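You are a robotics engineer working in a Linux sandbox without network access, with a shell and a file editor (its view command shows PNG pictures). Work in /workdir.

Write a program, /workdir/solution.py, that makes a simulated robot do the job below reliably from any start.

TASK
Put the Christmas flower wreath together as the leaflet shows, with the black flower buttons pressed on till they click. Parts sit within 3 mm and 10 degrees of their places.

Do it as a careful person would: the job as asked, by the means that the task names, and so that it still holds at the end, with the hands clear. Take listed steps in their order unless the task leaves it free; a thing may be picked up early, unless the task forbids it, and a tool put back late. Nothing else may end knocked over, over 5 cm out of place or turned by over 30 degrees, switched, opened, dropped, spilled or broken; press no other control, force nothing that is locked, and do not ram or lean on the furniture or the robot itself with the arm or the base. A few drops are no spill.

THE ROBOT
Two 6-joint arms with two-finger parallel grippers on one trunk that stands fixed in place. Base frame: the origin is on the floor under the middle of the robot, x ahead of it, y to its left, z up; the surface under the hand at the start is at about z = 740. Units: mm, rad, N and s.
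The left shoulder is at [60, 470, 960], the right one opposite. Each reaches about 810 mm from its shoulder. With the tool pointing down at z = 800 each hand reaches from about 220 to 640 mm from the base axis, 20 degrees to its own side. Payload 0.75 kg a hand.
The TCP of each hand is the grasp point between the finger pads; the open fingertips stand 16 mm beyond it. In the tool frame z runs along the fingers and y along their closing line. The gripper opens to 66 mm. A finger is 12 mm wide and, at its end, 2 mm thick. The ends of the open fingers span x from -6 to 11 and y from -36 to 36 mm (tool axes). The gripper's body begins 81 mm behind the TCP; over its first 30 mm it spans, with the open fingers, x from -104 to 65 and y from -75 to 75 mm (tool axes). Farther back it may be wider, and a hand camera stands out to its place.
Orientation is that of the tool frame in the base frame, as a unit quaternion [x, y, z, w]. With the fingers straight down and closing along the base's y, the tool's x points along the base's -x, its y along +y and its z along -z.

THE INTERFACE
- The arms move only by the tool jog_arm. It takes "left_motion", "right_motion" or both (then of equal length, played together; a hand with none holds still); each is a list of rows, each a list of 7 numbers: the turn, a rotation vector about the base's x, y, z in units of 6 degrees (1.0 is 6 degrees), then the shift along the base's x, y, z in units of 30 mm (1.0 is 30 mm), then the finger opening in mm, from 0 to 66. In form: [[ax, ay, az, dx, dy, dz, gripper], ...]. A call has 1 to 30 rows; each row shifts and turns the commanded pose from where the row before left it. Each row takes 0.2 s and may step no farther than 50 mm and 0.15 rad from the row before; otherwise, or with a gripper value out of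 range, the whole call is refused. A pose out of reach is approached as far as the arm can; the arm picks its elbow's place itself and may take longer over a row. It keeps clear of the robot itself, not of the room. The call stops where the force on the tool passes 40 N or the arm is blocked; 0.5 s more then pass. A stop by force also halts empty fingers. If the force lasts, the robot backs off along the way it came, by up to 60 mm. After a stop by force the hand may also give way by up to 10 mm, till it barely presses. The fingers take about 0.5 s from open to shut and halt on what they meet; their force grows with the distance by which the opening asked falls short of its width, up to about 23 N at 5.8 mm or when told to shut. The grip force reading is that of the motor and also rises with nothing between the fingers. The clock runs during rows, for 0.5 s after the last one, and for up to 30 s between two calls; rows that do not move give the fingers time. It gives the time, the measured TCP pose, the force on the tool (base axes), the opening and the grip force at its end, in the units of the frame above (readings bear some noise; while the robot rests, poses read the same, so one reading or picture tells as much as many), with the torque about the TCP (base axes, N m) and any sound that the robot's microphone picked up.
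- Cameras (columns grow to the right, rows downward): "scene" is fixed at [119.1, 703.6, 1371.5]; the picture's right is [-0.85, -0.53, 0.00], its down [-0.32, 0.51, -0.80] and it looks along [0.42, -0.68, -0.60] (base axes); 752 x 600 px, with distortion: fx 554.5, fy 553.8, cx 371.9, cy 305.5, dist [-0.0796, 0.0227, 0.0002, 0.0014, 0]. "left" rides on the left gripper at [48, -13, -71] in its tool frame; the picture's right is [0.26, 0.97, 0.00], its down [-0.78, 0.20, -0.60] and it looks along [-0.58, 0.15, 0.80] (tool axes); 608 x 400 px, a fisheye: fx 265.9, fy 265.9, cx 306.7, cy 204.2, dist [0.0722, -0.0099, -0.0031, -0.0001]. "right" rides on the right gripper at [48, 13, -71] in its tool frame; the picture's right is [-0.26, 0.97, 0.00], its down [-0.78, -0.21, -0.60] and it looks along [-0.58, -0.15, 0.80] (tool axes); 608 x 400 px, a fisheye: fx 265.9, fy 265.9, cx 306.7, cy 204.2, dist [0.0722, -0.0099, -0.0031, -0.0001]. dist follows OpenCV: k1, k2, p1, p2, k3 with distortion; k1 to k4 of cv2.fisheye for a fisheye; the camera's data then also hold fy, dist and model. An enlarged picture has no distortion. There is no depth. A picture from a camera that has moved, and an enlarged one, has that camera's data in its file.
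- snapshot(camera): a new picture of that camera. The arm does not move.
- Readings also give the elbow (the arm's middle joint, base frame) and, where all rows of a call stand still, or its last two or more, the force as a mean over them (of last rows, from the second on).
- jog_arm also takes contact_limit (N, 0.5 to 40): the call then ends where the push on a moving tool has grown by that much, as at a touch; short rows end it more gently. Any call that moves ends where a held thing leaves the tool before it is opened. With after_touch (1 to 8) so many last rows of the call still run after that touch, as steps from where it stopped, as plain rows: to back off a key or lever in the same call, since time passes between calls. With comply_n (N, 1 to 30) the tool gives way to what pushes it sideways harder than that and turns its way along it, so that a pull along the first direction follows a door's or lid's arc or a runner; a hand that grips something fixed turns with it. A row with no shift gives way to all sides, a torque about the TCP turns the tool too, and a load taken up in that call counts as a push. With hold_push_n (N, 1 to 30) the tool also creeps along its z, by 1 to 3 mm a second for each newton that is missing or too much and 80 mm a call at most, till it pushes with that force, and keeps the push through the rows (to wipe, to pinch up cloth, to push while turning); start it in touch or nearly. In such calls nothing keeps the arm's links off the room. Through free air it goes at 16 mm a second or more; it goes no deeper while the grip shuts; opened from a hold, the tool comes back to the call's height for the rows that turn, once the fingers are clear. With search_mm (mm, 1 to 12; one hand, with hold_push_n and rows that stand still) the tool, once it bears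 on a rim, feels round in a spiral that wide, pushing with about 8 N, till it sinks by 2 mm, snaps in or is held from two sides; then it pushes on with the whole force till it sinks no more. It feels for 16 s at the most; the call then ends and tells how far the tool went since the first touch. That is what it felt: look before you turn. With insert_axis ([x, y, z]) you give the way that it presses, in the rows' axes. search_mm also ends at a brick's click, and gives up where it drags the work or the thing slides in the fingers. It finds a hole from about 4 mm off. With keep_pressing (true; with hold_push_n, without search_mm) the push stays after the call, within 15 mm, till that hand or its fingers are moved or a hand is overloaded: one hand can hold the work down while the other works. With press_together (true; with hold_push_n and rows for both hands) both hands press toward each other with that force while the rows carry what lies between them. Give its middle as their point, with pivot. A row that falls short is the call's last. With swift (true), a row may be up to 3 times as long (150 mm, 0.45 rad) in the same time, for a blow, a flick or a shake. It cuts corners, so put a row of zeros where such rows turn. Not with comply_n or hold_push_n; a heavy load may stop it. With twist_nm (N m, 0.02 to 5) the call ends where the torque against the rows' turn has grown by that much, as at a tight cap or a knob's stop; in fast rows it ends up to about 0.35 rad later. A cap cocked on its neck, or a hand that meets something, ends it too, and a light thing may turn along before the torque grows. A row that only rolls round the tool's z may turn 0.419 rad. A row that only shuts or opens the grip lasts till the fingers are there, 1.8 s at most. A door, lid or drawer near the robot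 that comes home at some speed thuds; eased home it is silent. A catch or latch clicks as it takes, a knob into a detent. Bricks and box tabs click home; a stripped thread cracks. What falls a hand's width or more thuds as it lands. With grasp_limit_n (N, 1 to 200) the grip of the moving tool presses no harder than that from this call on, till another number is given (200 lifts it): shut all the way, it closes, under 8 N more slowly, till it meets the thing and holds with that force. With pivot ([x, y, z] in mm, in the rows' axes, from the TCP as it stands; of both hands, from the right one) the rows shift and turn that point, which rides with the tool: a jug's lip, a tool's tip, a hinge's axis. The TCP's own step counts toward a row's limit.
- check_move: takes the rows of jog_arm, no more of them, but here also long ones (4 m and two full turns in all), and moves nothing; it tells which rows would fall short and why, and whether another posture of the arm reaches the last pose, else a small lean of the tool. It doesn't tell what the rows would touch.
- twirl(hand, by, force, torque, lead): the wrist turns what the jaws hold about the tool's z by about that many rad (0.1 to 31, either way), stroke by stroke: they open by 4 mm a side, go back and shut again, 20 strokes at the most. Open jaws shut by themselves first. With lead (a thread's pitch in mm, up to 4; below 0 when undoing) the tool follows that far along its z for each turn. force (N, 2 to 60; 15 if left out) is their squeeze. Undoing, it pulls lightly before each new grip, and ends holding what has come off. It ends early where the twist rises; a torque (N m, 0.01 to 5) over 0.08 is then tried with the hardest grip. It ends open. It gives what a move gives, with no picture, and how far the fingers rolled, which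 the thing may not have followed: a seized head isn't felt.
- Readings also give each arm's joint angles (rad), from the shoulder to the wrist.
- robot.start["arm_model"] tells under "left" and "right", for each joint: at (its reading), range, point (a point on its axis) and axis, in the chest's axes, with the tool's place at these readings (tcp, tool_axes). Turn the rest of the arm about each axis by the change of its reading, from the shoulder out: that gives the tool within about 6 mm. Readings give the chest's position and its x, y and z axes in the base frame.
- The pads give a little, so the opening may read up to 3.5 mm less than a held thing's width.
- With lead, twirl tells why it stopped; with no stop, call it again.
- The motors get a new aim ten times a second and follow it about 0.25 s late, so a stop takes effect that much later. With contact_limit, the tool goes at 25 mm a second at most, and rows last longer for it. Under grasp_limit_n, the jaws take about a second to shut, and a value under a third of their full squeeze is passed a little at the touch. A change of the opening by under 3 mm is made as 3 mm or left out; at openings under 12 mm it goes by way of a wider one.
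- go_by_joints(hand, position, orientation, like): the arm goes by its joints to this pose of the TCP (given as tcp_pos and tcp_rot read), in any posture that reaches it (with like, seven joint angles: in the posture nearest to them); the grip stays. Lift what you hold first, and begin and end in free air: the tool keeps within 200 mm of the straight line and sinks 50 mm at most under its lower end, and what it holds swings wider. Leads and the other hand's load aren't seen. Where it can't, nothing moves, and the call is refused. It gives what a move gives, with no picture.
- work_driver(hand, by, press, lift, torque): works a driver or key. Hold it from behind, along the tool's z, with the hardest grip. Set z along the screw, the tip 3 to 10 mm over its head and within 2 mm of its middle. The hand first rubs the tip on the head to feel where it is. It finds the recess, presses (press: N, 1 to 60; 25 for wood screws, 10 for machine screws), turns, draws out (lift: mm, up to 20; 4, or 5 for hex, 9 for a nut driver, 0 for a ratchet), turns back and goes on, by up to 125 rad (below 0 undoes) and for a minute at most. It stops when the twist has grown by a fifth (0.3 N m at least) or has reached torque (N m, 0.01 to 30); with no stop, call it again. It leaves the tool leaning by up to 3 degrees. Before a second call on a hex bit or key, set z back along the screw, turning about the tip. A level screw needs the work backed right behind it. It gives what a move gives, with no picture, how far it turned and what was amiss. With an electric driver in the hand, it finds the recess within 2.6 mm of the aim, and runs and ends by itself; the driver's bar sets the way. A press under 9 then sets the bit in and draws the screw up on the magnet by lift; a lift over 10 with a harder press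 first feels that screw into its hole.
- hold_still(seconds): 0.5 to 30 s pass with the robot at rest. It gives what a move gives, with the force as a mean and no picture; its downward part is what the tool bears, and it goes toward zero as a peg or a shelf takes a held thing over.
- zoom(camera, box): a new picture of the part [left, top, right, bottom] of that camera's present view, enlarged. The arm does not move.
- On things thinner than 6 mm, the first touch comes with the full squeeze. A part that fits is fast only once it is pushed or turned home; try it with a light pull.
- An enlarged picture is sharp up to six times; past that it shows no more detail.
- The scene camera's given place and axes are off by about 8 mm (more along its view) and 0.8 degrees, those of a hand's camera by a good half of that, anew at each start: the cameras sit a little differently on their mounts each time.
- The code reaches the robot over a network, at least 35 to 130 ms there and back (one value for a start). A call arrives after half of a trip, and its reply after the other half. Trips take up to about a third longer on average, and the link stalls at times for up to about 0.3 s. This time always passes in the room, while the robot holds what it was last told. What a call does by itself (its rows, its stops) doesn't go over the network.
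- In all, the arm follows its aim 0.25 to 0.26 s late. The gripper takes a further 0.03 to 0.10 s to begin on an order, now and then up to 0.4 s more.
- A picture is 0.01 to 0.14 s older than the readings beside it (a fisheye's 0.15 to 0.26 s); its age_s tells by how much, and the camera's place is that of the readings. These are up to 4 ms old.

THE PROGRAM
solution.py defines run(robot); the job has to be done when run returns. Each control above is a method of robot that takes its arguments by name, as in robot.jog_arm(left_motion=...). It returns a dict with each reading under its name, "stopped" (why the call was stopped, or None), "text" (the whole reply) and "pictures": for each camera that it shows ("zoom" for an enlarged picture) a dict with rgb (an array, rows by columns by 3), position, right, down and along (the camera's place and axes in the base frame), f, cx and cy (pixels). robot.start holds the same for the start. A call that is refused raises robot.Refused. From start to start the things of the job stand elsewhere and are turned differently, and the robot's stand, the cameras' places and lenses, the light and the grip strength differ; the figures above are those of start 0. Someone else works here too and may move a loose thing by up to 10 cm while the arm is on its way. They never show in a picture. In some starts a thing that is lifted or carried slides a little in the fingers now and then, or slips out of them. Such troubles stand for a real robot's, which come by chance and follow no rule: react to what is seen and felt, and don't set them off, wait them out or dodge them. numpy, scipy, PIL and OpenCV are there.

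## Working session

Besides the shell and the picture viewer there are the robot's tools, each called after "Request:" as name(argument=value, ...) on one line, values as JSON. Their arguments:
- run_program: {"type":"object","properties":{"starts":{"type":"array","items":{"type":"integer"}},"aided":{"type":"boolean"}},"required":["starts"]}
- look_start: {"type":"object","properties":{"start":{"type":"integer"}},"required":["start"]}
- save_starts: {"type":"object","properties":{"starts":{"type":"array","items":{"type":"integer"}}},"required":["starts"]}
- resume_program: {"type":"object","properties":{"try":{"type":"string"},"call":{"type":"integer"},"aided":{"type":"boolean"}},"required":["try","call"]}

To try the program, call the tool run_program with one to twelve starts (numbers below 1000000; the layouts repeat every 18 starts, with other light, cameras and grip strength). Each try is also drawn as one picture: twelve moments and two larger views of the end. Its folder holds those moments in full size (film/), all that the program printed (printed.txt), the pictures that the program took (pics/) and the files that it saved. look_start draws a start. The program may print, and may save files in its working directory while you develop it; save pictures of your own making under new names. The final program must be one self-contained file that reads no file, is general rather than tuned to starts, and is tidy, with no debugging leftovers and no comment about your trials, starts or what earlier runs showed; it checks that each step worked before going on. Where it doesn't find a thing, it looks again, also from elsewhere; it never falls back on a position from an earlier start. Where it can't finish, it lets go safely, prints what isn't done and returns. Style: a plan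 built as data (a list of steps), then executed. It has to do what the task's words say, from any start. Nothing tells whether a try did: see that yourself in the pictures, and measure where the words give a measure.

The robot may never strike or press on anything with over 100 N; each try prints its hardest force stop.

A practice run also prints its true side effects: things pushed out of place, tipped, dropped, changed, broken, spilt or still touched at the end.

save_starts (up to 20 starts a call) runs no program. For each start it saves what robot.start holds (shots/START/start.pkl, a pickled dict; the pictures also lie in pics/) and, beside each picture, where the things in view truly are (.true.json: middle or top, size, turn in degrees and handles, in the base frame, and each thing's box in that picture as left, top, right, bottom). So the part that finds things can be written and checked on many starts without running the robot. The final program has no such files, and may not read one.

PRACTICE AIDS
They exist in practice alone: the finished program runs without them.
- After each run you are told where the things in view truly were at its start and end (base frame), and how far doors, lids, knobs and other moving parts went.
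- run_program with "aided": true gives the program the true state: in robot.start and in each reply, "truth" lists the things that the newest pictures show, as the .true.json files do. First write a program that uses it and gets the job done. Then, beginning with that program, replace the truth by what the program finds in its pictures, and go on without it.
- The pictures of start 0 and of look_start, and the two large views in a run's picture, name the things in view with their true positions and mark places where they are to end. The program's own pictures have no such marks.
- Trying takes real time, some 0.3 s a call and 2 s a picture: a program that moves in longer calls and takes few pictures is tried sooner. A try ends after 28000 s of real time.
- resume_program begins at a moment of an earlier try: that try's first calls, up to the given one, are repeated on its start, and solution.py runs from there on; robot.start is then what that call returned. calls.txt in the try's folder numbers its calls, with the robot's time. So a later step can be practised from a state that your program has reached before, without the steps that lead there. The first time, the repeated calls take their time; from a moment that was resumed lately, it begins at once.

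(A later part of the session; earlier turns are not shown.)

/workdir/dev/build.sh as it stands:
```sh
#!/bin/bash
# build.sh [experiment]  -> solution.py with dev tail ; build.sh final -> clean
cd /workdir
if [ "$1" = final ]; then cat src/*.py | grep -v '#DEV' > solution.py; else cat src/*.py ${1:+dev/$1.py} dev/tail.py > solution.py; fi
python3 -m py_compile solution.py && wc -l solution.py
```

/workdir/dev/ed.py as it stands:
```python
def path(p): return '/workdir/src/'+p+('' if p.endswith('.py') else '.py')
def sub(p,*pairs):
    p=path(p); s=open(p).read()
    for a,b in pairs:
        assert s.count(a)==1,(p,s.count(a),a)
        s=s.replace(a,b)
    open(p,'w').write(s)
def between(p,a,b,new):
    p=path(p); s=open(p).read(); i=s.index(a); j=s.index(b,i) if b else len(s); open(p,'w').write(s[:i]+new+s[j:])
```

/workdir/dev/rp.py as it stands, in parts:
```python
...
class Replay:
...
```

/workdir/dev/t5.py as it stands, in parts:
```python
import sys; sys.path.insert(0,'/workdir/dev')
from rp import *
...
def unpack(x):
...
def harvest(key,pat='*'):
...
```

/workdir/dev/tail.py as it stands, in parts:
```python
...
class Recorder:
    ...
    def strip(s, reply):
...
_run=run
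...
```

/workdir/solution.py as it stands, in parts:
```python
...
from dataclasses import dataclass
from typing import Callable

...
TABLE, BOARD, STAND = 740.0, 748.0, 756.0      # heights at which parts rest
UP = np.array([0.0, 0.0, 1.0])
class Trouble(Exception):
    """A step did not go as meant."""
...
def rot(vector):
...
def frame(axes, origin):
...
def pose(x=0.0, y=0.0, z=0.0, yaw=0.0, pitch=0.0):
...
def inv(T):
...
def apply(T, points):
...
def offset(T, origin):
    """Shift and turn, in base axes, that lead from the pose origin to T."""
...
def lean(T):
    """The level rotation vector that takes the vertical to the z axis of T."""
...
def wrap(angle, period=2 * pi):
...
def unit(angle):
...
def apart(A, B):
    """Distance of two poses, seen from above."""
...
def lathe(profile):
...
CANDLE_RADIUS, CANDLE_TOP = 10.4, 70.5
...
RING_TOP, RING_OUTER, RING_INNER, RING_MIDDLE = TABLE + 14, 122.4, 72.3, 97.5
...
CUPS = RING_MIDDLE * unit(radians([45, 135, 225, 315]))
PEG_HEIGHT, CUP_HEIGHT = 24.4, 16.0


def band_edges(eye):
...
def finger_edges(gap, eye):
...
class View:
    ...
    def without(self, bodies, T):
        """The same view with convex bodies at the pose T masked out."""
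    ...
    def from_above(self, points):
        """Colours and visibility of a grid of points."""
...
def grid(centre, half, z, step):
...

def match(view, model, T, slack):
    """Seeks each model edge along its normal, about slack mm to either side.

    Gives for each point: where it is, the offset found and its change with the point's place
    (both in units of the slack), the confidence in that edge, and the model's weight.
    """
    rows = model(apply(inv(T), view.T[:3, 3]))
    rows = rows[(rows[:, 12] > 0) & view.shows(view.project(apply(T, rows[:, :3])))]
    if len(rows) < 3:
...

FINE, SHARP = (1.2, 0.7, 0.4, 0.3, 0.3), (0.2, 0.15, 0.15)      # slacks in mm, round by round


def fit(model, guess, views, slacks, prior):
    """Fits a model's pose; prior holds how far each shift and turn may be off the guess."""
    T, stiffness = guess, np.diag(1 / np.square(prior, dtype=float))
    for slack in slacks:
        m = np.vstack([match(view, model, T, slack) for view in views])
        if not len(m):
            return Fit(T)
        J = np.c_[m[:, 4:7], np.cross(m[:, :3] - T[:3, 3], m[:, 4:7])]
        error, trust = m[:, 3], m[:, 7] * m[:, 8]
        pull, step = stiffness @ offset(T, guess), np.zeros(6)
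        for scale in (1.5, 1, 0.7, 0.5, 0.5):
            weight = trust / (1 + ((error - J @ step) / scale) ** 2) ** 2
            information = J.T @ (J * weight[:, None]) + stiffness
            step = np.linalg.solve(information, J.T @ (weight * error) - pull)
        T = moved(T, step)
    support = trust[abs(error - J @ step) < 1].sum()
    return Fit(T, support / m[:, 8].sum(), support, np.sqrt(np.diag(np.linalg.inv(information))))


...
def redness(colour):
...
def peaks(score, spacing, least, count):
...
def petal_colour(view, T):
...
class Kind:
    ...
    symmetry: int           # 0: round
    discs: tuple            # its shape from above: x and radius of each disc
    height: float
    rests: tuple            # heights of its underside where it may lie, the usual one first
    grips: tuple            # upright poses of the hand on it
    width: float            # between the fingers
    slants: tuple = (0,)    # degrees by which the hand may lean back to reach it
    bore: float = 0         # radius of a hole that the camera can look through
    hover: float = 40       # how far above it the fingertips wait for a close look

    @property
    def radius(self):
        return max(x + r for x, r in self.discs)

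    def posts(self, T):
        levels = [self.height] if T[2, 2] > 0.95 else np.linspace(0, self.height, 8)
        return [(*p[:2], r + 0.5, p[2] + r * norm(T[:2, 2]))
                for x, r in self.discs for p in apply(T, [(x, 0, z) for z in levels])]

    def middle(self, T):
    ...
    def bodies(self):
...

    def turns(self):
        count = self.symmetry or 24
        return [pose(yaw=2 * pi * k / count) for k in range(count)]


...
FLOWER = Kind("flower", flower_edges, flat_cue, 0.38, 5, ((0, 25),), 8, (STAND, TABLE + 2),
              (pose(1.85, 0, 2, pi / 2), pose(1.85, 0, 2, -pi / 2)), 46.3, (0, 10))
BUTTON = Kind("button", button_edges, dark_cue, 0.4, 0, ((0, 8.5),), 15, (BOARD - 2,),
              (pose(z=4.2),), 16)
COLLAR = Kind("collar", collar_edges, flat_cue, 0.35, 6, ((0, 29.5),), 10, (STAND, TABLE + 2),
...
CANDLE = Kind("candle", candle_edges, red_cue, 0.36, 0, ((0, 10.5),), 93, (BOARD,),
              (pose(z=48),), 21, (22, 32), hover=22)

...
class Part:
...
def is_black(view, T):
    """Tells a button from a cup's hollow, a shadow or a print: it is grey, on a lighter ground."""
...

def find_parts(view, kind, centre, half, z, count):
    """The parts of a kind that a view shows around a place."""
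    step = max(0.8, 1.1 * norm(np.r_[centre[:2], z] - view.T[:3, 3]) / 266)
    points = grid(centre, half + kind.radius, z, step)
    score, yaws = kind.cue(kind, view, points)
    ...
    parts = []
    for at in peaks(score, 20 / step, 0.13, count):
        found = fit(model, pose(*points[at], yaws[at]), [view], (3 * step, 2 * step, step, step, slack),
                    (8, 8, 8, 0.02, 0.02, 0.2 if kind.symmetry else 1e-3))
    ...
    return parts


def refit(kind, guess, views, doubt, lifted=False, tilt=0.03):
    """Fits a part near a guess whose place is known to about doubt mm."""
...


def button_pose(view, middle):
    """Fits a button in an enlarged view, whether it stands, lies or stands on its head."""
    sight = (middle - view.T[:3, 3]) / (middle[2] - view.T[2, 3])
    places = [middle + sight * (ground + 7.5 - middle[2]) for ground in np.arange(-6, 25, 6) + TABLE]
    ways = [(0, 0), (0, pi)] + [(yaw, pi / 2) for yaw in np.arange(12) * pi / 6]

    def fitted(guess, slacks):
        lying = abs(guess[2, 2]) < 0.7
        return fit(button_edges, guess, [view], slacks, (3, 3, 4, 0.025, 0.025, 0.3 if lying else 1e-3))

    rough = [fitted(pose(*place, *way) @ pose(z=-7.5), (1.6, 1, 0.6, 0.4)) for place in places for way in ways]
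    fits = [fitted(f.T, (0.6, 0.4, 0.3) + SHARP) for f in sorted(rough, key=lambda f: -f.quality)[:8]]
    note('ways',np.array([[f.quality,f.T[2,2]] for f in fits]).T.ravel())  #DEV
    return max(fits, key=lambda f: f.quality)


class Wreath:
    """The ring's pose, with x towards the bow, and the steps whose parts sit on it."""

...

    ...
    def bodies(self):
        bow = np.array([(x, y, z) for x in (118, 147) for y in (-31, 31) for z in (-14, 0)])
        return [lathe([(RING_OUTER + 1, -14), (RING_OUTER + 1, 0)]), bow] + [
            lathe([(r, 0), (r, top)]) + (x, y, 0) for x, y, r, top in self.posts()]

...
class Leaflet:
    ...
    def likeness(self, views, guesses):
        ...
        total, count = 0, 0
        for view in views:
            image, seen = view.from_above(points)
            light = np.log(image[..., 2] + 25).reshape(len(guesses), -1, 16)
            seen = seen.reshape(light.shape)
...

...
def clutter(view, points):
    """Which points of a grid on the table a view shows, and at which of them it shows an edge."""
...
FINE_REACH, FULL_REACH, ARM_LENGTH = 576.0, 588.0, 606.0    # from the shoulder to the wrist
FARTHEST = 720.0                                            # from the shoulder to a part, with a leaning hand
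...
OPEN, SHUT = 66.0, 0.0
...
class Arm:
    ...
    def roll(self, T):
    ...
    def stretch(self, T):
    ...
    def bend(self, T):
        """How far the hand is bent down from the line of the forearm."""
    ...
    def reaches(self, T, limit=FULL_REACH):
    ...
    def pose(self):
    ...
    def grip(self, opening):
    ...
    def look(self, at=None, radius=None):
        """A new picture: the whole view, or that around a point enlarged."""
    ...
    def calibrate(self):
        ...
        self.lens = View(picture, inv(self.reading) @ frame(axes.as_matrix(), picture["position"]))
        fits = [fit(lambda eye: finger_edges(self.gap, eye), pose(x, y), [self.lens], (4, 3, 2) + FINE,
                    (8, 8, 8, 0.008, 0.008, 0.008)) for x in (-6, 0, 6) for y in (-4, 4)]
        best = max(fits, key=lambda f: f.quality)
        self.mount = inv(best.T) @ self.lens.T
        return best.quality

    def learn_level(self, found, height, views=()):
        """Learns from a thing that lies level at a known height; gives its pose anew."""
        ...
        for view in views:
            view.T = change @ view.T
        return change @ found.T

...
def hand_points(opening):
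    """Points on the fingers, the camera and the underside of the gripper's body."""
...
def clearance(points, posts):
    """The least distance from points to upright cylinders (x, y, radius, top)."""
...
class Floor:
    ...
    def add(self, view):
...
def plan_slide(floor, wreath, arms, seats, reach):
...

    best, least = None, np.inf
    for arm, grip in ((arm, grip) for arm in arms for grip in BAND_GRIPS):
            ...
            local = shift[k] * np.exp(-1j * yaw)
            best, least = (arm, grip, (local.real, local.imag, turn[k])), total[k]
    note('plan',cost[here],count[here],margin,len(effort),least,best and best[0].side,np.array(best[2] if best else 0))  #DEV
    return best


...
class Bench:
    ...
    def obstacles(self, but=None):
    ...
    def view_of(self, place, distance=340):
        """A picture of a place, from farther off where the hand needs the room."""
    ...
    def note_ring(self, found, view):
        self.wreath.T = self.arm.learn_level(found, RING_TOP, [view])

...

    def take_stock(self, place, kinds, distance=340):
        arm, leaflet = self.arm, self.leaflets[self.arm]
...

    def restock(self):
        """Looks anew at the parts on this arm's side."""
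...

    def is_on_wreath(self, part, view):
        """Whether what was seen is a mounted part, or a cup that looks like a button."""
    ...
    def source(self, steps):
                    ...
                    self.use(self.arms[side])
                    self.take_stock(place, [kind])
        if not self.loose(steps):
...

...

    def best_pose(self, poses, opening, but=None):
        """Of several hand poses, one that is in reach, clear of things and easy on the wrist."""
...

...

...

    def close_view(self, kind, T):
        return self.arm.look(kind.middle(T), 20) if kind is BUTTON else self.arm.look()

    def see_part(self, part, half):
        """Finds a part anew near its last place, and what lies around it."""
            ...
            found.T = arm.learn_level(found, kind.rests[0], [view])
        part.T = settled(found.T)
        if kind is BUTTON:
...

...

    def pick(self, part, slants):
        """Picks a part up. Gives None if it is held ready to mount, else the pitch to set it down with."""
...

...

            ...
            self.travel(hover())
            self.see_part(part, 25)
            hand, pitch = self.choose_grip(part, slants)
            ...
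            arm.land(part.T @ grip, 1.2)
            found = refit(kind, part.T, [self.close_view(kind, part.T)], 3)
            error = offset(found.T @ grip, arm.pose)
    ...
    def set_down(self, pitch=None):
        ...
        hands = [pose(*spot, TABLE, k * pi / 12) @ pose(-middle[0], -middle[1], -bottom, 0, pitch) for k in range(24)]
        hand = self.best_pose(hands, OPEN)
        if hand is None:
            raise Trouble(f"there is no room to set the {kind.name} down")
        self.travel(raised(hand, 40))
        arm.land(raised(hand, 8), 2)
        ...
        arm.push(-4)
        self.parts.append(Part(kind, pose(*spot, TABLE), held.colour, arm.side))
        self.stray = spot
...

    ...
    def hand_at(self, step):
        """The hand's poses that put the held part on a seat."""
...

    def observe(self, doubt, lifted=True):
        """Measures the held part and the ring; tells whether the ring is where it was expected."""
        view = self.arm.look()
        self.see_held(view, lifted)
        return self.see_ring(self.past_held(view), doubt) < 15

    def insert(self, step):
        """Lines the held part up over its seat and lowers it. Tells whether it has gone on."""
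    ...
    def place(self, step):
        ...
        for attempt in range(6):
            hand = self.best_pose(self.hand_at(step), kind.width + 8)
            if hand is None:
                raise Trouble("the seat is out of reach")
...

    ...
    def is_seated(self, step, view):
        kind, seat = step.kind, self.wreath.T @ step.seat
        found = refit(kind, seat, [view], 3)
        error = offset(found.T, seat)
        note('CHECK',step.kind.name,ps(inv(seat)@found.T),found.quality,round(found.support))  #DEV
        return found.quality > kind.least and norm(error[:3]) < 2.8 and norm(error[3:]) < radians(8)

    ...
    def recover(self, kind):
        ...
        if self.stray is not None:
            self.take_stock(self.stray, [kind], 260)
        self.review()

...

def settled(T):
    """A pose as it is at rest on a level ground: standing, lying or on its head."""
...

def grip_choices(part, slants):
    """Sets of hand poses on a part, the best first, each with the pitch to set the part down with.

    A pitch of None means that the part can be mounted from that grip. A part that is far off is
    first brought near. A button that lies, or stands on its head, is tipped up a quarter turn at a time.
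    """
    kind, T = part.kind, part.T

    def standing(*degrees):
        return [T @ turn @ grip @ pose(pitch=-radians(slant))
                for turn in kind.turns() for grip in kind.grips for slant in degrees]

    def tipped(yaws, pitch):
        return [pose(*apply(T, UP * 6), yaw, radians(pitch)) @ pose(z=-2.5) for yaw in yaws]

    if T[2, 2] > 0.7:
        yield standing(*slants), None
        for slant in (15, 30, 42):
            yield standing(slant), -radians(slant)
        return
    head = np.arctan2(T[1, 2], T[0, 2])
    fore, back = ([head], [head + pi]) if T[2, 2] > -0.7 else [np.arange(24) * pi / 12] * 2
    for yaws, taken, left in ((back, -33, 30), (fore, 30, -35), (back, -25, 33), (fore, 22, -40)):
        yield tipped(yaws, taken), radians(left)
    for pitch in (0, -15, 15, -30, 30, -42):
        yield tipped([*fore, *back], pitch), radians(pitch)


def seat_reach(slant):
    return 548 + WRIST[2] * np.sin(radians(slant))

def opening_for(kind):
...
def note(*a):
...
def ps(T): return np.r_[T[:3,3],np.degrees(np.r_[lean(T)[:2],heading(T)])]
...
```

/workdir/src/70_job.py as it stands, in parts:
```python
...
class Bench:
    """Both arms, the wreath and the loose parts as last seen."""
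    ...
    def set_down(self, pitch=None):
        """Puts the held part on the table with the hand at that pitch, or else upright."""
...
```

```bash
cd /workdir && cat > /tmp/e.py <<'EOF'
import sys; sys.path.insert(0,'/workdir/dev')
from ed import *
# --- finding
sub('40_find',
('''    hover: float = 40       # how far above it the fingertips wait for a close look
''','''    hover: float = 40       # how far above it the fingertips wait for a close look
    tips: tuple = ()        # pitches of the hand, in degrees, to take it lying and to leave it standing
'''),
('(pose(z=4.2),), 16)','(pose(z=4.2),), 16, tips=((-33, 30), (30, -35), (-22, 33), (22, -40)))'),
('(22, 32), hover=22)','(22, 32), hover=22, tips=((-42, 48), (33, -57)))'),
('''    def turns(self):''','''    def tilted(self, T, turn):
        """A pose turned about the part's middle."""
        return pose(*self.middle(T)) @ frame(rot(turn) @ T[:3, :3], 0) @ pose(z=-self.height / 2)

    def settled(self, T, within=0.1):
        """A pose set right where the part nearly stands, lies or stands on its head."""
        tilt = norm(lean(T)) + 1e-9
        error = wrap(tilt, pi / 2)
        return self.tilted(T, -lean(T) * error / tilt) if abs(error) < within else T

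    def turns(self):'''))
between('40_find','def find_parts','def button_pose','''def find_parts(view, kind, centre, half, z, count, tilt=0.02):
    """The parts of a kind that a view shows around a place, tilted by about so much at most."""
    step = max(0.8, 1.1 * norm(np.r_[centre[:2], z] - view.T[:3, 3]) / 266)
    points = grid(centre, half + kind.radius, z, step)
    score, yaws = kind.cue(kind, view, points)
    model, slack, least = (button_outline, 1.3, 0.5) if kind is BUTTON else (kind.edges, 0.5, kind.least)
    parts = []
    for at in peaks(score, 20 / step, 0.13, count):
        found = fit(model, pose(*points[at], yaws[at]), view, (3 * step, 2 * step, step, step, slack),
                    (8, 8, 8, tilt, tilt, 0.2))
        if found.quality > least and found.support > 25 and (kind is not BUTTON or is_black(view, found.T)):
            parts.append(Part(kind, found.T, petal_colour(view, found.T) if kind is FLOWER else None))
            note('found',kind.name,parts[-1].colour,ps(found.T),found.quality)  #DEV
    return parts


def fallen_candles(view, centre, half):
    """The candles that a view shows lying around a place."""
    points = grid(centre, half + 50, BOARD + CANDLE_RADIUS, 1.5)
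    image, seen = view.from_above(points)
    labels, count = ndimage.label(ndimage.binary_opening(seen & (redness(image) > 0.22), iterations=3))
    parts = []
    for patch in (points[labels == k + 1] for k in range(count)):
        if not 350 < len(patch) < 1300:
            continue
        axis = np.linalg.svd(patch - patch.mean(0), full_matrices=False)[2][0]
        guesses = [pose(*patch.mean(0), np.arctan2(axis[1], axis[0]) + turn, pi / 2) @ pose(z=-37) for turn in (0, pi)]
        found = best(refit(CANDLE, T, view, 10, True, 0.15) for T in guesses)
        note('fallen',len(patch),ps(found.T),found.quality)  #DEV
        if found.quality > 0.5 and found.support > 40:
            parts.append(Part(CANDLE, found.T))
    return parts


def refit(kind, guess, view, doubt, whole=False, tilt=0.03):
    """Fits a part near a guess whose place is known to about doubt mm."""
    model = whole_candle_edges if whole and kind is CANDLE else kind.edges
    slacks = tuple(s for s in (4, 2.5, 1.5) if s < doubt) + FINE + (SHARP if view.fisheye is None else ())
    return fit(model, guess, view, slacks, (doubt,) * 3 + (tilt, tilt, 0.12))


def refit_or(kind, guess, others, view, doubt, whole=False):
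    """Fits a part near a guess or, where that fits poorly, near the best of some others."""
    found = refit(kind, guess, view, doubt, whole)
    if found.quality > 0.6:
        return found
    other = best(refit(kind, T, view, 5, whole, 0.1) for T in others)
    note('slid?',found.quality,other.quality)  #DEV
    return other if other.quality > found.quality + 0.08 else found


''')
between('40_find','def button_pose','class Wreath','''def button_pose(view, middle):
    """Fits a button in an enlarged view, whether it stands, lies or stands on its head."""
    sight = (middle - view.T[:3, 3]) / (middle[2] - view.T[2, 3])
    places = [middle + sight * (z - middle[2]) for z in TABLE + np.arange(2, 27, 6)]
    ways = [(0, 0), (0, pi)] + [(yaw, pi / 2) for yaw in np.arange(12) * pi / 6]
    prior = 3, 3, 4, 0.025, 0.025, 0.3
    rough = [fit(button_edges, pose(*place, *way) @ pose(z=-7.5), view, slacks, prior)
             for place in places for way in ways for slacks in ((1.6, 1, 0.6, 0.4), (3, 2, 1.2, 0.7, 0.4))]
    fits = [fit(button_edges, f.T, view, (0.6, 0.4, 0.3) + SHARP, prior)
            for f in sorted(rough, key=lambda f: -f.quality)[:12]]
    note('ways',np.array([[f.quality,f.T[2,2]] for f in fits]).T.ravel())  #DEV
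    return best(fits)


''')
sub('30_vision',('def fit(model, guess, views, slacks, prior):','def fit(model, guess, view, slacks, prior):'),
('np.vstack([match(view, model, T, slack) for view in views])','match(view, model, T, slack)'),
('''FINE, SHARP =''','''def best(fits):
    return max(fits, key=lambda found: found.quality)


FINE, SHARP ='''))
s=open(path('40_find')).read().replace(', [view], ',', view, '); open(path('40_find'),'w').write(s)
sub('50_arm',('''        fits = [fit(lambda eye: finger_edges(self.gap, eye), pose(x, y), [self.lens], (4, 3, 2) + FINE,
                    (8, 8, 8, 0.008, 0.008, 0.008)) for x in (-6, 0, 6) for y in (-4, 4)]
        best = max(fits, key=lambda f: f.quality)
        self.mount = inv(best.T) @ self.lens.T
        return best.quality''','''        found = best(fit(lambda eye: finger_edges(self.gap, eye), pose(x, y), self.lens, (4, 3, 2) + FINE,
                         (8, 8, 8, 0.008, 0.008, 0.008)) for x in (-6, 0, 6) for y in (-4, 4))
        self.mount = inv(found.T) @ self.lens.T
        return found.quality'''),
('def learn_level(self, found, height, views=()):','def learn_level(self, found, height, view):'),
('''        for view in views:
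            view.T = change @ view.T
''','''        view.T = change @ view.T
'''))
s=open(path('60_slide')).read().replace('best, least = None','choice, least = None').replace('best, least = (arm','choice, least = (arm').replace('best and best[0].side,np.array(best[2] if best else 0)','choice and choice[0].side,np.array(choice[2] if choice else 0)').replace('    return best\n','    return choice\n'); open(path('60_slide'),'w').write(s)

# --- job
sub('70_job',('learn_level(found, RING_TOP, [view])','learn_level(found, RING_TOP, view)'),('refit(kind, seat, [view], 3)','refit(kind, seat, view, 3)'),
('return found.quality > kind.least and norm(error[:3]) < 2.8 and norm(error[3:]) < radians(8)',
 'seen = found.quality > kind.least and found.support > 30\n        return seen and norm(error[:3]) < 2.8 and norm(error[3:]) < radians(8)'),
('self.take_stock(self.stray, [kind], 260)','self.take_stock(self.stray, [kind], 260, askew=True)'))
between('70_job','    def take_stock','    def restock','''    def sight_parts(self, view, kind, place, half, z, askew):
        """The loose parts of a kind around a place; askew: also such as have fallen."""
        count = 30 if kind is BUTTON else 8
        parts = find_parts(view, kind, place, half, z, count, 0.15 if askew and kind.symmetry else 0.02)
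        if askew and kind is CANDLE:
            for T in [part.T for part in parts] + [self.wreath.T @ s.seat for s in self.wreath.done if s.kind is kind]:
                view = view.without(kind.bodies(), T)
            parts += fallen_candles(view.without([BOW], self.wreath.T), place, half)
        return [part for part in parts if not self.is_on_wreath(part, view)]

    def take_stock(self, place, kinds, distance=340, askew=False):
        arm, leaflet = self.arm, self.leaflets[self.arm]
        view = self.view_of(place, distance).without(leaflet.bodies(), leaflet.T)
        for kind in kinds:
            for part in self.sight_parts(view, kind, place, 260, kind.rests[0], askew):
                if norm(part.T[:2, 3] - arm.shoulder[:2]) < FARTHEST:
                    part.side = arm.side
                    self.parts = [p for p in self.parts if p.kind is not kind or apart(p.T, part.T) > 22] + [part]

''')
sub('70_job',('self.take_stock(place, [kind])','self.take_stock(place, [kind], askew=True)'))
sub('40_find',('''        bow = np.array([(x, y, z) for x in (118, 147) for y in (-31, 31) for z in (-14, 0)])
        return [lathe([(RING_OUTER + 1, -14), (RING_OUTER + 1, 0)]), bow] + [''','''        return [lathe([(RING_OUTER + 1, -14), (RING_OUTER + 1, 0)]), BOW] + ['''))
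sub('20_shapes',('PEG_HEIGHT, CUP_HEIGHT = 24.4, 16.0\n','PEG_HEIGHT, CUP_HEIGHT = 24.4, 16.0\nBOW = np.array([(x, y, z) for x in (118, 147) for y in (-31, 31) for z in (-14, 0)])\n'))
between('70_job','    def best_pose','    def close_view','''    def strain(self, T, points, posts, taking):
        """How awkward a hand pose is: infinite where it is out of reach or collides."""
        arm, now = self.arm, self.arm.pose
        if not arm.reaches(T, FULL_REACH - 4):
            return np.inf
        room = clearance(apply(T, points), posts[norm(posts[:, :2] - T[:2, 3], axis=1) < 220])
        turning = abs(arm.roll(T)) + 6 * norm(lean(T)) + 2 * norm(offset(T, now)[3:]) * (apart(T, now) < 60)
        stretching = max(0, arm.stretch(T) - 545) / 12 + 8 * max(0, 0.6 - arm.bend(T))
        tried = taking * sum(apart(T, other) < 35 and norm(offset(T, other)[3:]) < 0.3 for other in self.setbacks)
        return np.inf if room < -1 else 2 * max(0, 6 - room) + turning + stretching + 4 * tried

    def best_pose(self, poses, opening, but=None):
        """Of several hand poses the least awkward one, with its strain; but: the part to be taken."""
        points, posts = hand_points(opening), np.array(self.obstacles(but) + (self.rubble if but else []))
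        strains = [self.strain(T, points, posts, bool(but)) for T in poses]
        return poses[np.argmin(strains)], min(strains)

    def best_grip(self, part, slants):
        """A hand pose on a part, the pitch to set it down with if it has to be laid anew, and the strain."""
        for rank, (grips, pitch) in enumerate(grip_choices(part, slants)):
            hand, strain = self.best_pose(grips, opening_for(part.kind), part)
            if strain < np.inf:
                return hand, pitch, strain + 5 * rank
        return None, None, 1000

    def choose_grip(self, part, slants):
        hand, pitch, strain = self.best_grip(part, slants)
        note('pose cost',strain,pitch)  #DEV
        if hand is None:
            raise Trouble(f"the {part.kind.name} is out of reach")
        return hand, pitch

''')
between('70_job','    def see_part','    def pick','''    def see_part(self, part):
        """Finds a part anew near its last place, and what lies around it."""
        arm, kind, view = self.arm, part.kind, self.arm.look()
        place = kind.middle(part.T)
        for askew, z in product((False, True), (place[2] - kind.height / 2, *kind.rests)):
            near = [p.T for p in self.sight_parts(view, kind, place, 25, z, askew) if p.colour == part.colour]
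            if near:
                break
        else:
            raise Trouble(f"the {kind.name} is not where it was")
        T = min(near, key=lambda T: norm(kind.middle(T)[:2] - place[:2]))
        if kind is BUTTON:
            found = button_pose(self.close_view(kind, T), kind.middle(T))
        else:
            leaning = [kind.tilted(T, np.r_[0.22 * u, 0]) for u in unit(np.arange(6) * pi / 3)]
            found = refit_or(kind, T, leaning, view, 6, whole=T[2, 2] < 0.7)
        note('see',ps(found.T),found.quality,found.doubt)  #DEV
        if found.quality < kind.least:
            raise Trouble(f"what looked like a {kind.name} is none")
        on_stand = kind is not BUTTON and abs(found.T[2, 3] - kind.rests[0]) < 6 and norm(lean(found.T)) < 0.06
        if on_stand and kind.symmetry:
            found.T = arm.learn_level(found, STAND, view)
        part.T = kind.settled(found.T)
        if not on_stand:
            points = grid(kind.middle(part.T), kind.width / 2 + 28, kind.middle(part.T)[2] - 4, 0.8)
            edges = clutter(view.without([body * (1.1, 1.1, 1) for body in kind.bodies()], part.T), points)[1]
            self.rubble = [(x, y, 0, z + 5) for x, y, z in points[edges][::5]]

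    def see_held(self, view, whole=True):
        """Measures how the held part sits in the hand, where it may have slid or turned."""
        arm, held, kind = self.arm, self.held, self.held.kind
        if kind is BUTTON:
            view = self.close_view(BUTTON, arm.pose @ held.T)
        slid = [arm.pose @ pose(x, 0, z, pitch=pitch) @ held.T
                for x, z in ((0, 0), (0, -6), (5, -3), (-5, -3)) for pitch in (0, -0.25, 0.25)]
        found = refit_or(kind, arm.pose @ held.T, slid, view, 2, whole)
        note('held',ps(inv(arm.pose)@found.T),found.quality,'gap',arm.gap)  #DEV
        if found.quality < kind.least or arm.gap < 5:
            raise Trouble(f"the {kind.name} is not in the hand")
        held.T = inv(arm.pose) @ found.T

''')
sub('70_job',('self.see_part(part, 25)','self.see_part(part)'),
('refit(kind, part.T, [self.close_view(kind, part.T)], 3)','refit(kind, part.T, self.close_view(kind, part.T), 3, whole=part.T[2, 2] < 0.7)'),
('part.T = settled(found.T)','part.T = kind.settled(found.T)'),
('''        hand = self.best_pose(hands, OPEN)
        if hand is None:
            raise Trouble(f"there is no room to set the {kind.name} down")
''','''        self.rubble, self.setbacks = [], []
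        strains = [self.best_pose([hand], OPEN)[1] for hand in hands]
        if min(strains) == np.inf:
            raise Trouble(f"there is no room to set the {kind.name} down")
        rests = [Part(kind, kind.settled(hand @ held.T, pi), held.colour, arm.side) for hand in hands]
        k = np.argmin([strain + self.best_grip(rest, kind.slants)[2] for strain, rest in zip(strains, rests)])
        hand = hands[k]
        note('set down',np.degrees(pitch),ps(hand),ps(rests[k].T))  #DEV
'''),
('self.parts.append(Part(kind, pose(*spot, TABLE), held.colour, arm.side))','self.parts.append(rests[k])'),
('''            hand = self.best_pose(self.hand_at(step), kind.width + 8)
            if hand is None:''','''            hand, strain = self.best_pose(self.hand_at(step), kind.width + 8)
            if strain == np.inf:'''),
('def observe(self, doubt, lifted=True)','def observe(self, doubt, whole=True)'),('self.see_held(view, lifted)','self.see_held(view, whole)'),('lifted=False','whole=False'))
between('70_job','def settled','def seat_reach','''def grip_choices(part, slants):
    """Sets of hand poses on a part, the best first, each with the pitch to set the part down with.

    A pitch of None means that the part can be mounted from that grip. A part that is far off is
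    first brought near. One that lies, or stands on its head, is tipped up a quarter turn at a time.
    """
    kind, T = part.kind, part.T

    def standing(*degrees):
        return [T @ turn @ grip @ pose(pitch=-radians(slant))
                for turn in kind.turns() for grip in kind.grips for slant in degrees]

    def tipped(yaws, pitch):
        waist = apply(T, UP * max(6, kind.grips[0][2, 3]))
        return [pose(*waist, yaw, radians(pitch)) @ pose(z=6 - kind.radius) for yaw in yaws]

    if T[2, 2] > 0.7:
        yield standing(*slants), None
        for slant in (15, 30, 42):
            yield standing(slant), -radians(slant)
        return
    head = np.arctan2(T[1, 2], T[0, 2])
    fore, back = ([head], [head + pi]) if T[2, 2] > -0.7 else [np.arange(24) * pi / 12] * 2
    for taken, left in kind.tips:
        yield tipped(fore if taken > left else back, taken), radians(left)
    for pitch in (0, -15, 15, -30, 30, -42):
        yield tipped([*fore, *back], pitch), radians(pitch)


''')
sub('10_head',('from typing','from itertools import product\nfrom typing'))
EOF
python3 /tmp/e.py && dev/build.sh && grep -n "\[view\]\|settled(\|lifted" solution.py
cat > /tmp/b.py <<'EOF'
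import sys; sys.path.insert(0,'/workdir/dev')
from t5 import *
import time
seen=set(); rng=np.random.default_rng(0); bad=0; tot=0
for d,n,vd,mid,T,q in harvest('pose'):
    key=(d,tuple(np.round(mid[:2]/8)),round(q,1))
    if key in seen or (T[2,2]>.9 and q>.75): continue
    seen.add(key)
    v=unpack(vd); r=[]
    for k in range(2):
        t=time.time(); f=button_pose(v,mid+(k>0)*rng.normal(size=3)*1.5); r+=['%.2f %.1f'%(f.quality,f.T[2,2])]
    print(d[-3:],n,'old %.2f %.1f'%(q,T[2,2]),r,'%.1fs'%(time.time()-t))
EOF
python3 /tmp/b.py
```

```text
2010 solution.py
602:    def settled(self, T, within=0.1):
1602:        part.T = kind.settled(found.T)
1646:            part.T = kind.settled(found.T)
1690:        rests = [Part(kind, kind.settled(hand @ held.T, pi), held.colour, arm.side) for hand in hands]
108 574 old 0.67 1.0 ['0.78 1.0', '0.75 1.0'] 1.9s
109 577 old 0.73 1.0 ['0.75 1.0', '0.75 1.0'] 1.8s
114 359 old 0.38 -1.0 ['0.80 1.0', '0.80 1.0'] 2.0s
115 517 old 0.64 1.0 ['0.81 1.0', '0.80 1.0'] 1.9s
115 521 old 0.66 1.0 ['0.86 1.0', '0.86 1.0'] 1.8s
115 605 old 0.85 -1.0 ['0.85 -1.0', '0.85 -1.0'] 1.8s
115 609 old 0.59 -1.0 ['0.73 -1.0', '0.71 -1.0'] 1.9s
115 613 old 0.59 -1.0 ['0.73 -1.0', '0.73 -1.0'] 1.8s
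115 638 old 0.45 0.0 ['0.60 0.0', '0.60 0.0'] 1.9s
115 656 old 0.40 -0.0 ['0.55 0.0', '0.56 0.0'] 1.7s
115 674 old 0.48 0.0 ['0.57 -0.0', '0.57 -0.0'] 1.6s
115 764 old 0.43 -0.0 ['0.53 -0.0', '0.53 -0.0'] 1.8s
116 645 old 0.68 1.0 ['0.75 1.0', '0.78 1.0'] 2.0s
117 445 old 0.74 1.0 ['0.86 1.0', '0.86 1.0'] 1.9s
117 647 old 0.67 1.0 ['0.76 1.0', '0.77 1.0'] 1.9s
120 757 old 0.89 -1.0 ['0.89 -1.0', '0.89 -1.0'] 1.8s
120 761 old 0.68 -1.0 ['0.68 -1.0', '0.68 -1.0'] 1.9s
120 789 old 0.52 0.0 ['0.58 0.0', '0.59 0.0'] 1.9s
120 810 old 0.52 0.0 ['0.62 0.0', '0.62 0.0'] 1.8s
120 916 old 0.43 -0.0 ['0.58 -0.0', '0.58 -0.0'] 2.2s
120 934 old 0.33 -0.0 ['0.55 -0.0', '0.54 -0.0'] 1.8s
123 417 old 0.46 0.0 ['0.55 0.0', '0.54 -0.0'] 1.8s
123 447 old 0.44 0.0 ['0.55 0.0', '0.55 0.0'] 1.8s
123 477 old 0.67 -0.0 ['0.80 0.0', '0.80 0.0'] 1.9s
123 481 old 0.50 -0.0 ['0.72 0.0', '0.72 0.0'] 2.0s
120 727 old 0.89 -1.0 ['0.89 -1.0', '0.89 -1.0'] 1.8s
120 731 old 0.43 1.0 ['0.67 -1.0', '0.69 -1.0'] 1.8s
120 735 old 0.84 -1.0 ['0.85 -1.0', '0.85 -1.0'] 1.8s
120 757 old 0.89 -1.0 ['0.90 -1.0', '0.90 -1.0'] 1.8s
120 761 old 0.69 -1.0 ['0.70 -1.0', '0.69 -1.0'] 1.9s
120 786 old 0.72 -1.0 ['0.73 -1.0', '0.73 -1.0'] 1.8s
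120 817 old 0.57 0.0 ['0.58 0.0', '0.58 0.0'] 1.7s
120 842 old 0.60 0.0 ['0.62 0.0', '0.63 0.0'] 1.8s
120 869 old 0.59 0.0 ['0.59 0.0', '0.59 0.0'] 2.0s
120 895 old 0.60 0.0 ['0.60 0.0', '0.60 0.0'] 1.9s
```

```bash
cd /workdir && cat > /tmp/e.py <<'EOF'
import sys; sys.path.insert(0,'/workdir/dev')
from ed import *
sub('70_job',('            found = refit(kind, part.T, self.close_view(kind, part.T), 3, whole=part.T[2, 2] < 0.7)\n',
'''            beside = [pose(*2.5 * u) @ part.T for u in unit(np.arange(6) * pi / 3)]
            found = refit_or(kind, part.T, beside, self.close_view(kind, part.T), 3, whole=part.T[2, 2] < 0.7)
'''))
EOF
python3 /tmp/e.py && dev/build.sh && cat > /tmp/c.py <<'EOF'
import sys; sys.path.insert(0,'/workdir/dev')
from t5 import *
S.dev_floor=lambda *a:None
S.REC=S.Recorder(Replay('031_start112',330))
try: S._run(S.REC)
except End: pass
print('\n'.join(n for n in S.NOTES if 'STEP' in n or 'TROU' in n)[-600:])
# set-down logic, offline
r=Replay('031_start120'); b=Bench(r); b.arm=b.arms['left']; b.free_spot=lambda:np.array([420.,520]); S.REC=None
class Stop(Exception): pass
def stop(g): raise Stop()
b.travel=stop
import time
for kind,T in ((BUTTON,pose(600,400,754.7,0,pi)),(BUTTON,pose(420,520,748,pi,pi/2)),(BUTTON,pose(420,520,748,0,pi/2)),(CANDLE,pose(420,520,750.4,0,pi/2)),(CANDLE,pose(420,520,750.4,pi,pi/2)),(CANDLE,pose(500,300,750.4,1,pi/2)),(FLOWER,pose(700,300,756))):
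    part=Part(kind,T,None,'left'); out=[]
    for _ in range(5):
        b.parts=[]; t=time.time(); hand,pitch=b.choose_grip(part,kind.slants)
        out.append('take %.0f roll %.0f'%(np.degrees(np.arcsin(-hand[2,0])),np.degrees(b.arm.roll(hand))))
        if pitch is None: break
        b.held=Part(kind,inv(hand)@part.T)
        bp=b.best_grip; cache=[]
        try: b.set_down(pitch)
        except Stop: pass
        v=np.array(S.NOTES[-1].split('[')[-1].strip(']').split(),float); part=Part(kind,frame(rot(np.r_[radians(v[3:5]),0])@rot(UP*radians(v[5])),v[:3]),None,'left'); out.append('leave %.0f z %.1f (%.1fs)'%(np.degrees(pitch),part.T[2,2],time.time()-t))
    print(kind.name,out)
EOF
python3 /tmp/c.py
```

```text
2011 solution.py
[44 60] STEP leaf pair None [ -97.5    0.     0.     0.     0.  -130. ] 519.99
[104 146] STEP leaf pair None [ -0.  -97.5   0.    0.    0.  -40. ] 505.71
[134 194] STEP leaf pair None [97.5  0.   0.   0.   0.  50. ] 547.17
[198 291] STEP leaf pair None [  0.   97.5   0.    0.    0.  140. ] 527.88
[246 365] STEP flower pink [97.5  0.   8.   0.   0.   0. ] 508.58
[267 394] STEP flower orange [ 0.  97.5  8.   0.   0.  90. ] 528.24Traceback (most recent call last):
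  File "/tmp/c.py", line 17, in <module>
    b.parts=[]; t=time.time(); hand,pitch=b.choose_grip(part,kind.slants)
                                          ~~~~~~~~~~~~~^^^^^^^^^^^^^^^^^^
  File "/workdir/solution.py", line 1571, in choose_grip
    hand, pitch, strain = self.best_grip(part, slants)
                          ~~~~~~~~~~~~~~^^^^^^^^^^^^^^
  File "/workdir/solution.py", line 1565, in best_grip
    hand, strain = self.best_pose(grips, opening_for(part.kind), part)
                   ~~~~~~~~~~~~~~^^^^^^^^^^^^^^^^^^^^^^^^^^^^^^^^^^^^^
  File "/workdir/solution.py", line 1559, in best_pose
    strains = [self.strain(T, points, posts, bool(but)) for T in poses]
               ~~~~~~~~~~~^^^^^^^^^^^^^^^^^^^^^^^^^^^^^
  File "/workdir/solution.py", line 1550, in strain
    room = clearance(apply(T, points), posts[norm(posts[:, :2] - T[:2, 3], axis=1) < 220])
                                                  ~~~~~^^^^^^^
IndexError: too many indices for array: array is 1-dimensional, but 2 were indexed
```

```bash
cd /workdir && sed -i "s/^b.travel=stop/b.travel=stop; b.wreath.T=pose(450,0,754)/; s/Replay('031_start112',330)/Replay('031_start112',3)/" /tmp/c.py && python3 /tmp/c.py
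```

```text
button ['take -33 roll -52', 'leave 30 z 0.0 (0.1s)', 'take -33 roll 82', 'leave 30 z 1.0 (0.5s)', 'take -0 roll 7']
button ['take -0 roll -8', 'leave 0 z 0.0 (0.1s)', 'take -33 roll 82', 'leave 30 z 1.0 (0.5s)', 'take -0 roll 7']
button ['take 30 roll -8', 'leave -35 z 1.0 (0.4s)', 'take -0 roll 7']
candle ['take 33 roll -7', 'leave -57 z 1.0 (0.7s)', 'take -22 roll 67']
candle ['take -0 roll -9', 'leave 0 z 0.0 (0.1s)', 'take -42 roll 82', 'leave 48 z 1.0 (0.7s)', 'take -22 roll 67']
candle ['take 33 roll 73', 'leave -57 z 1.0 (0.8s)', 'take -22 roll 67']
flower ['take -30 roll -3', 'leave -30 z 1.0 (0.5s)', 'take -0 roll 10']
```

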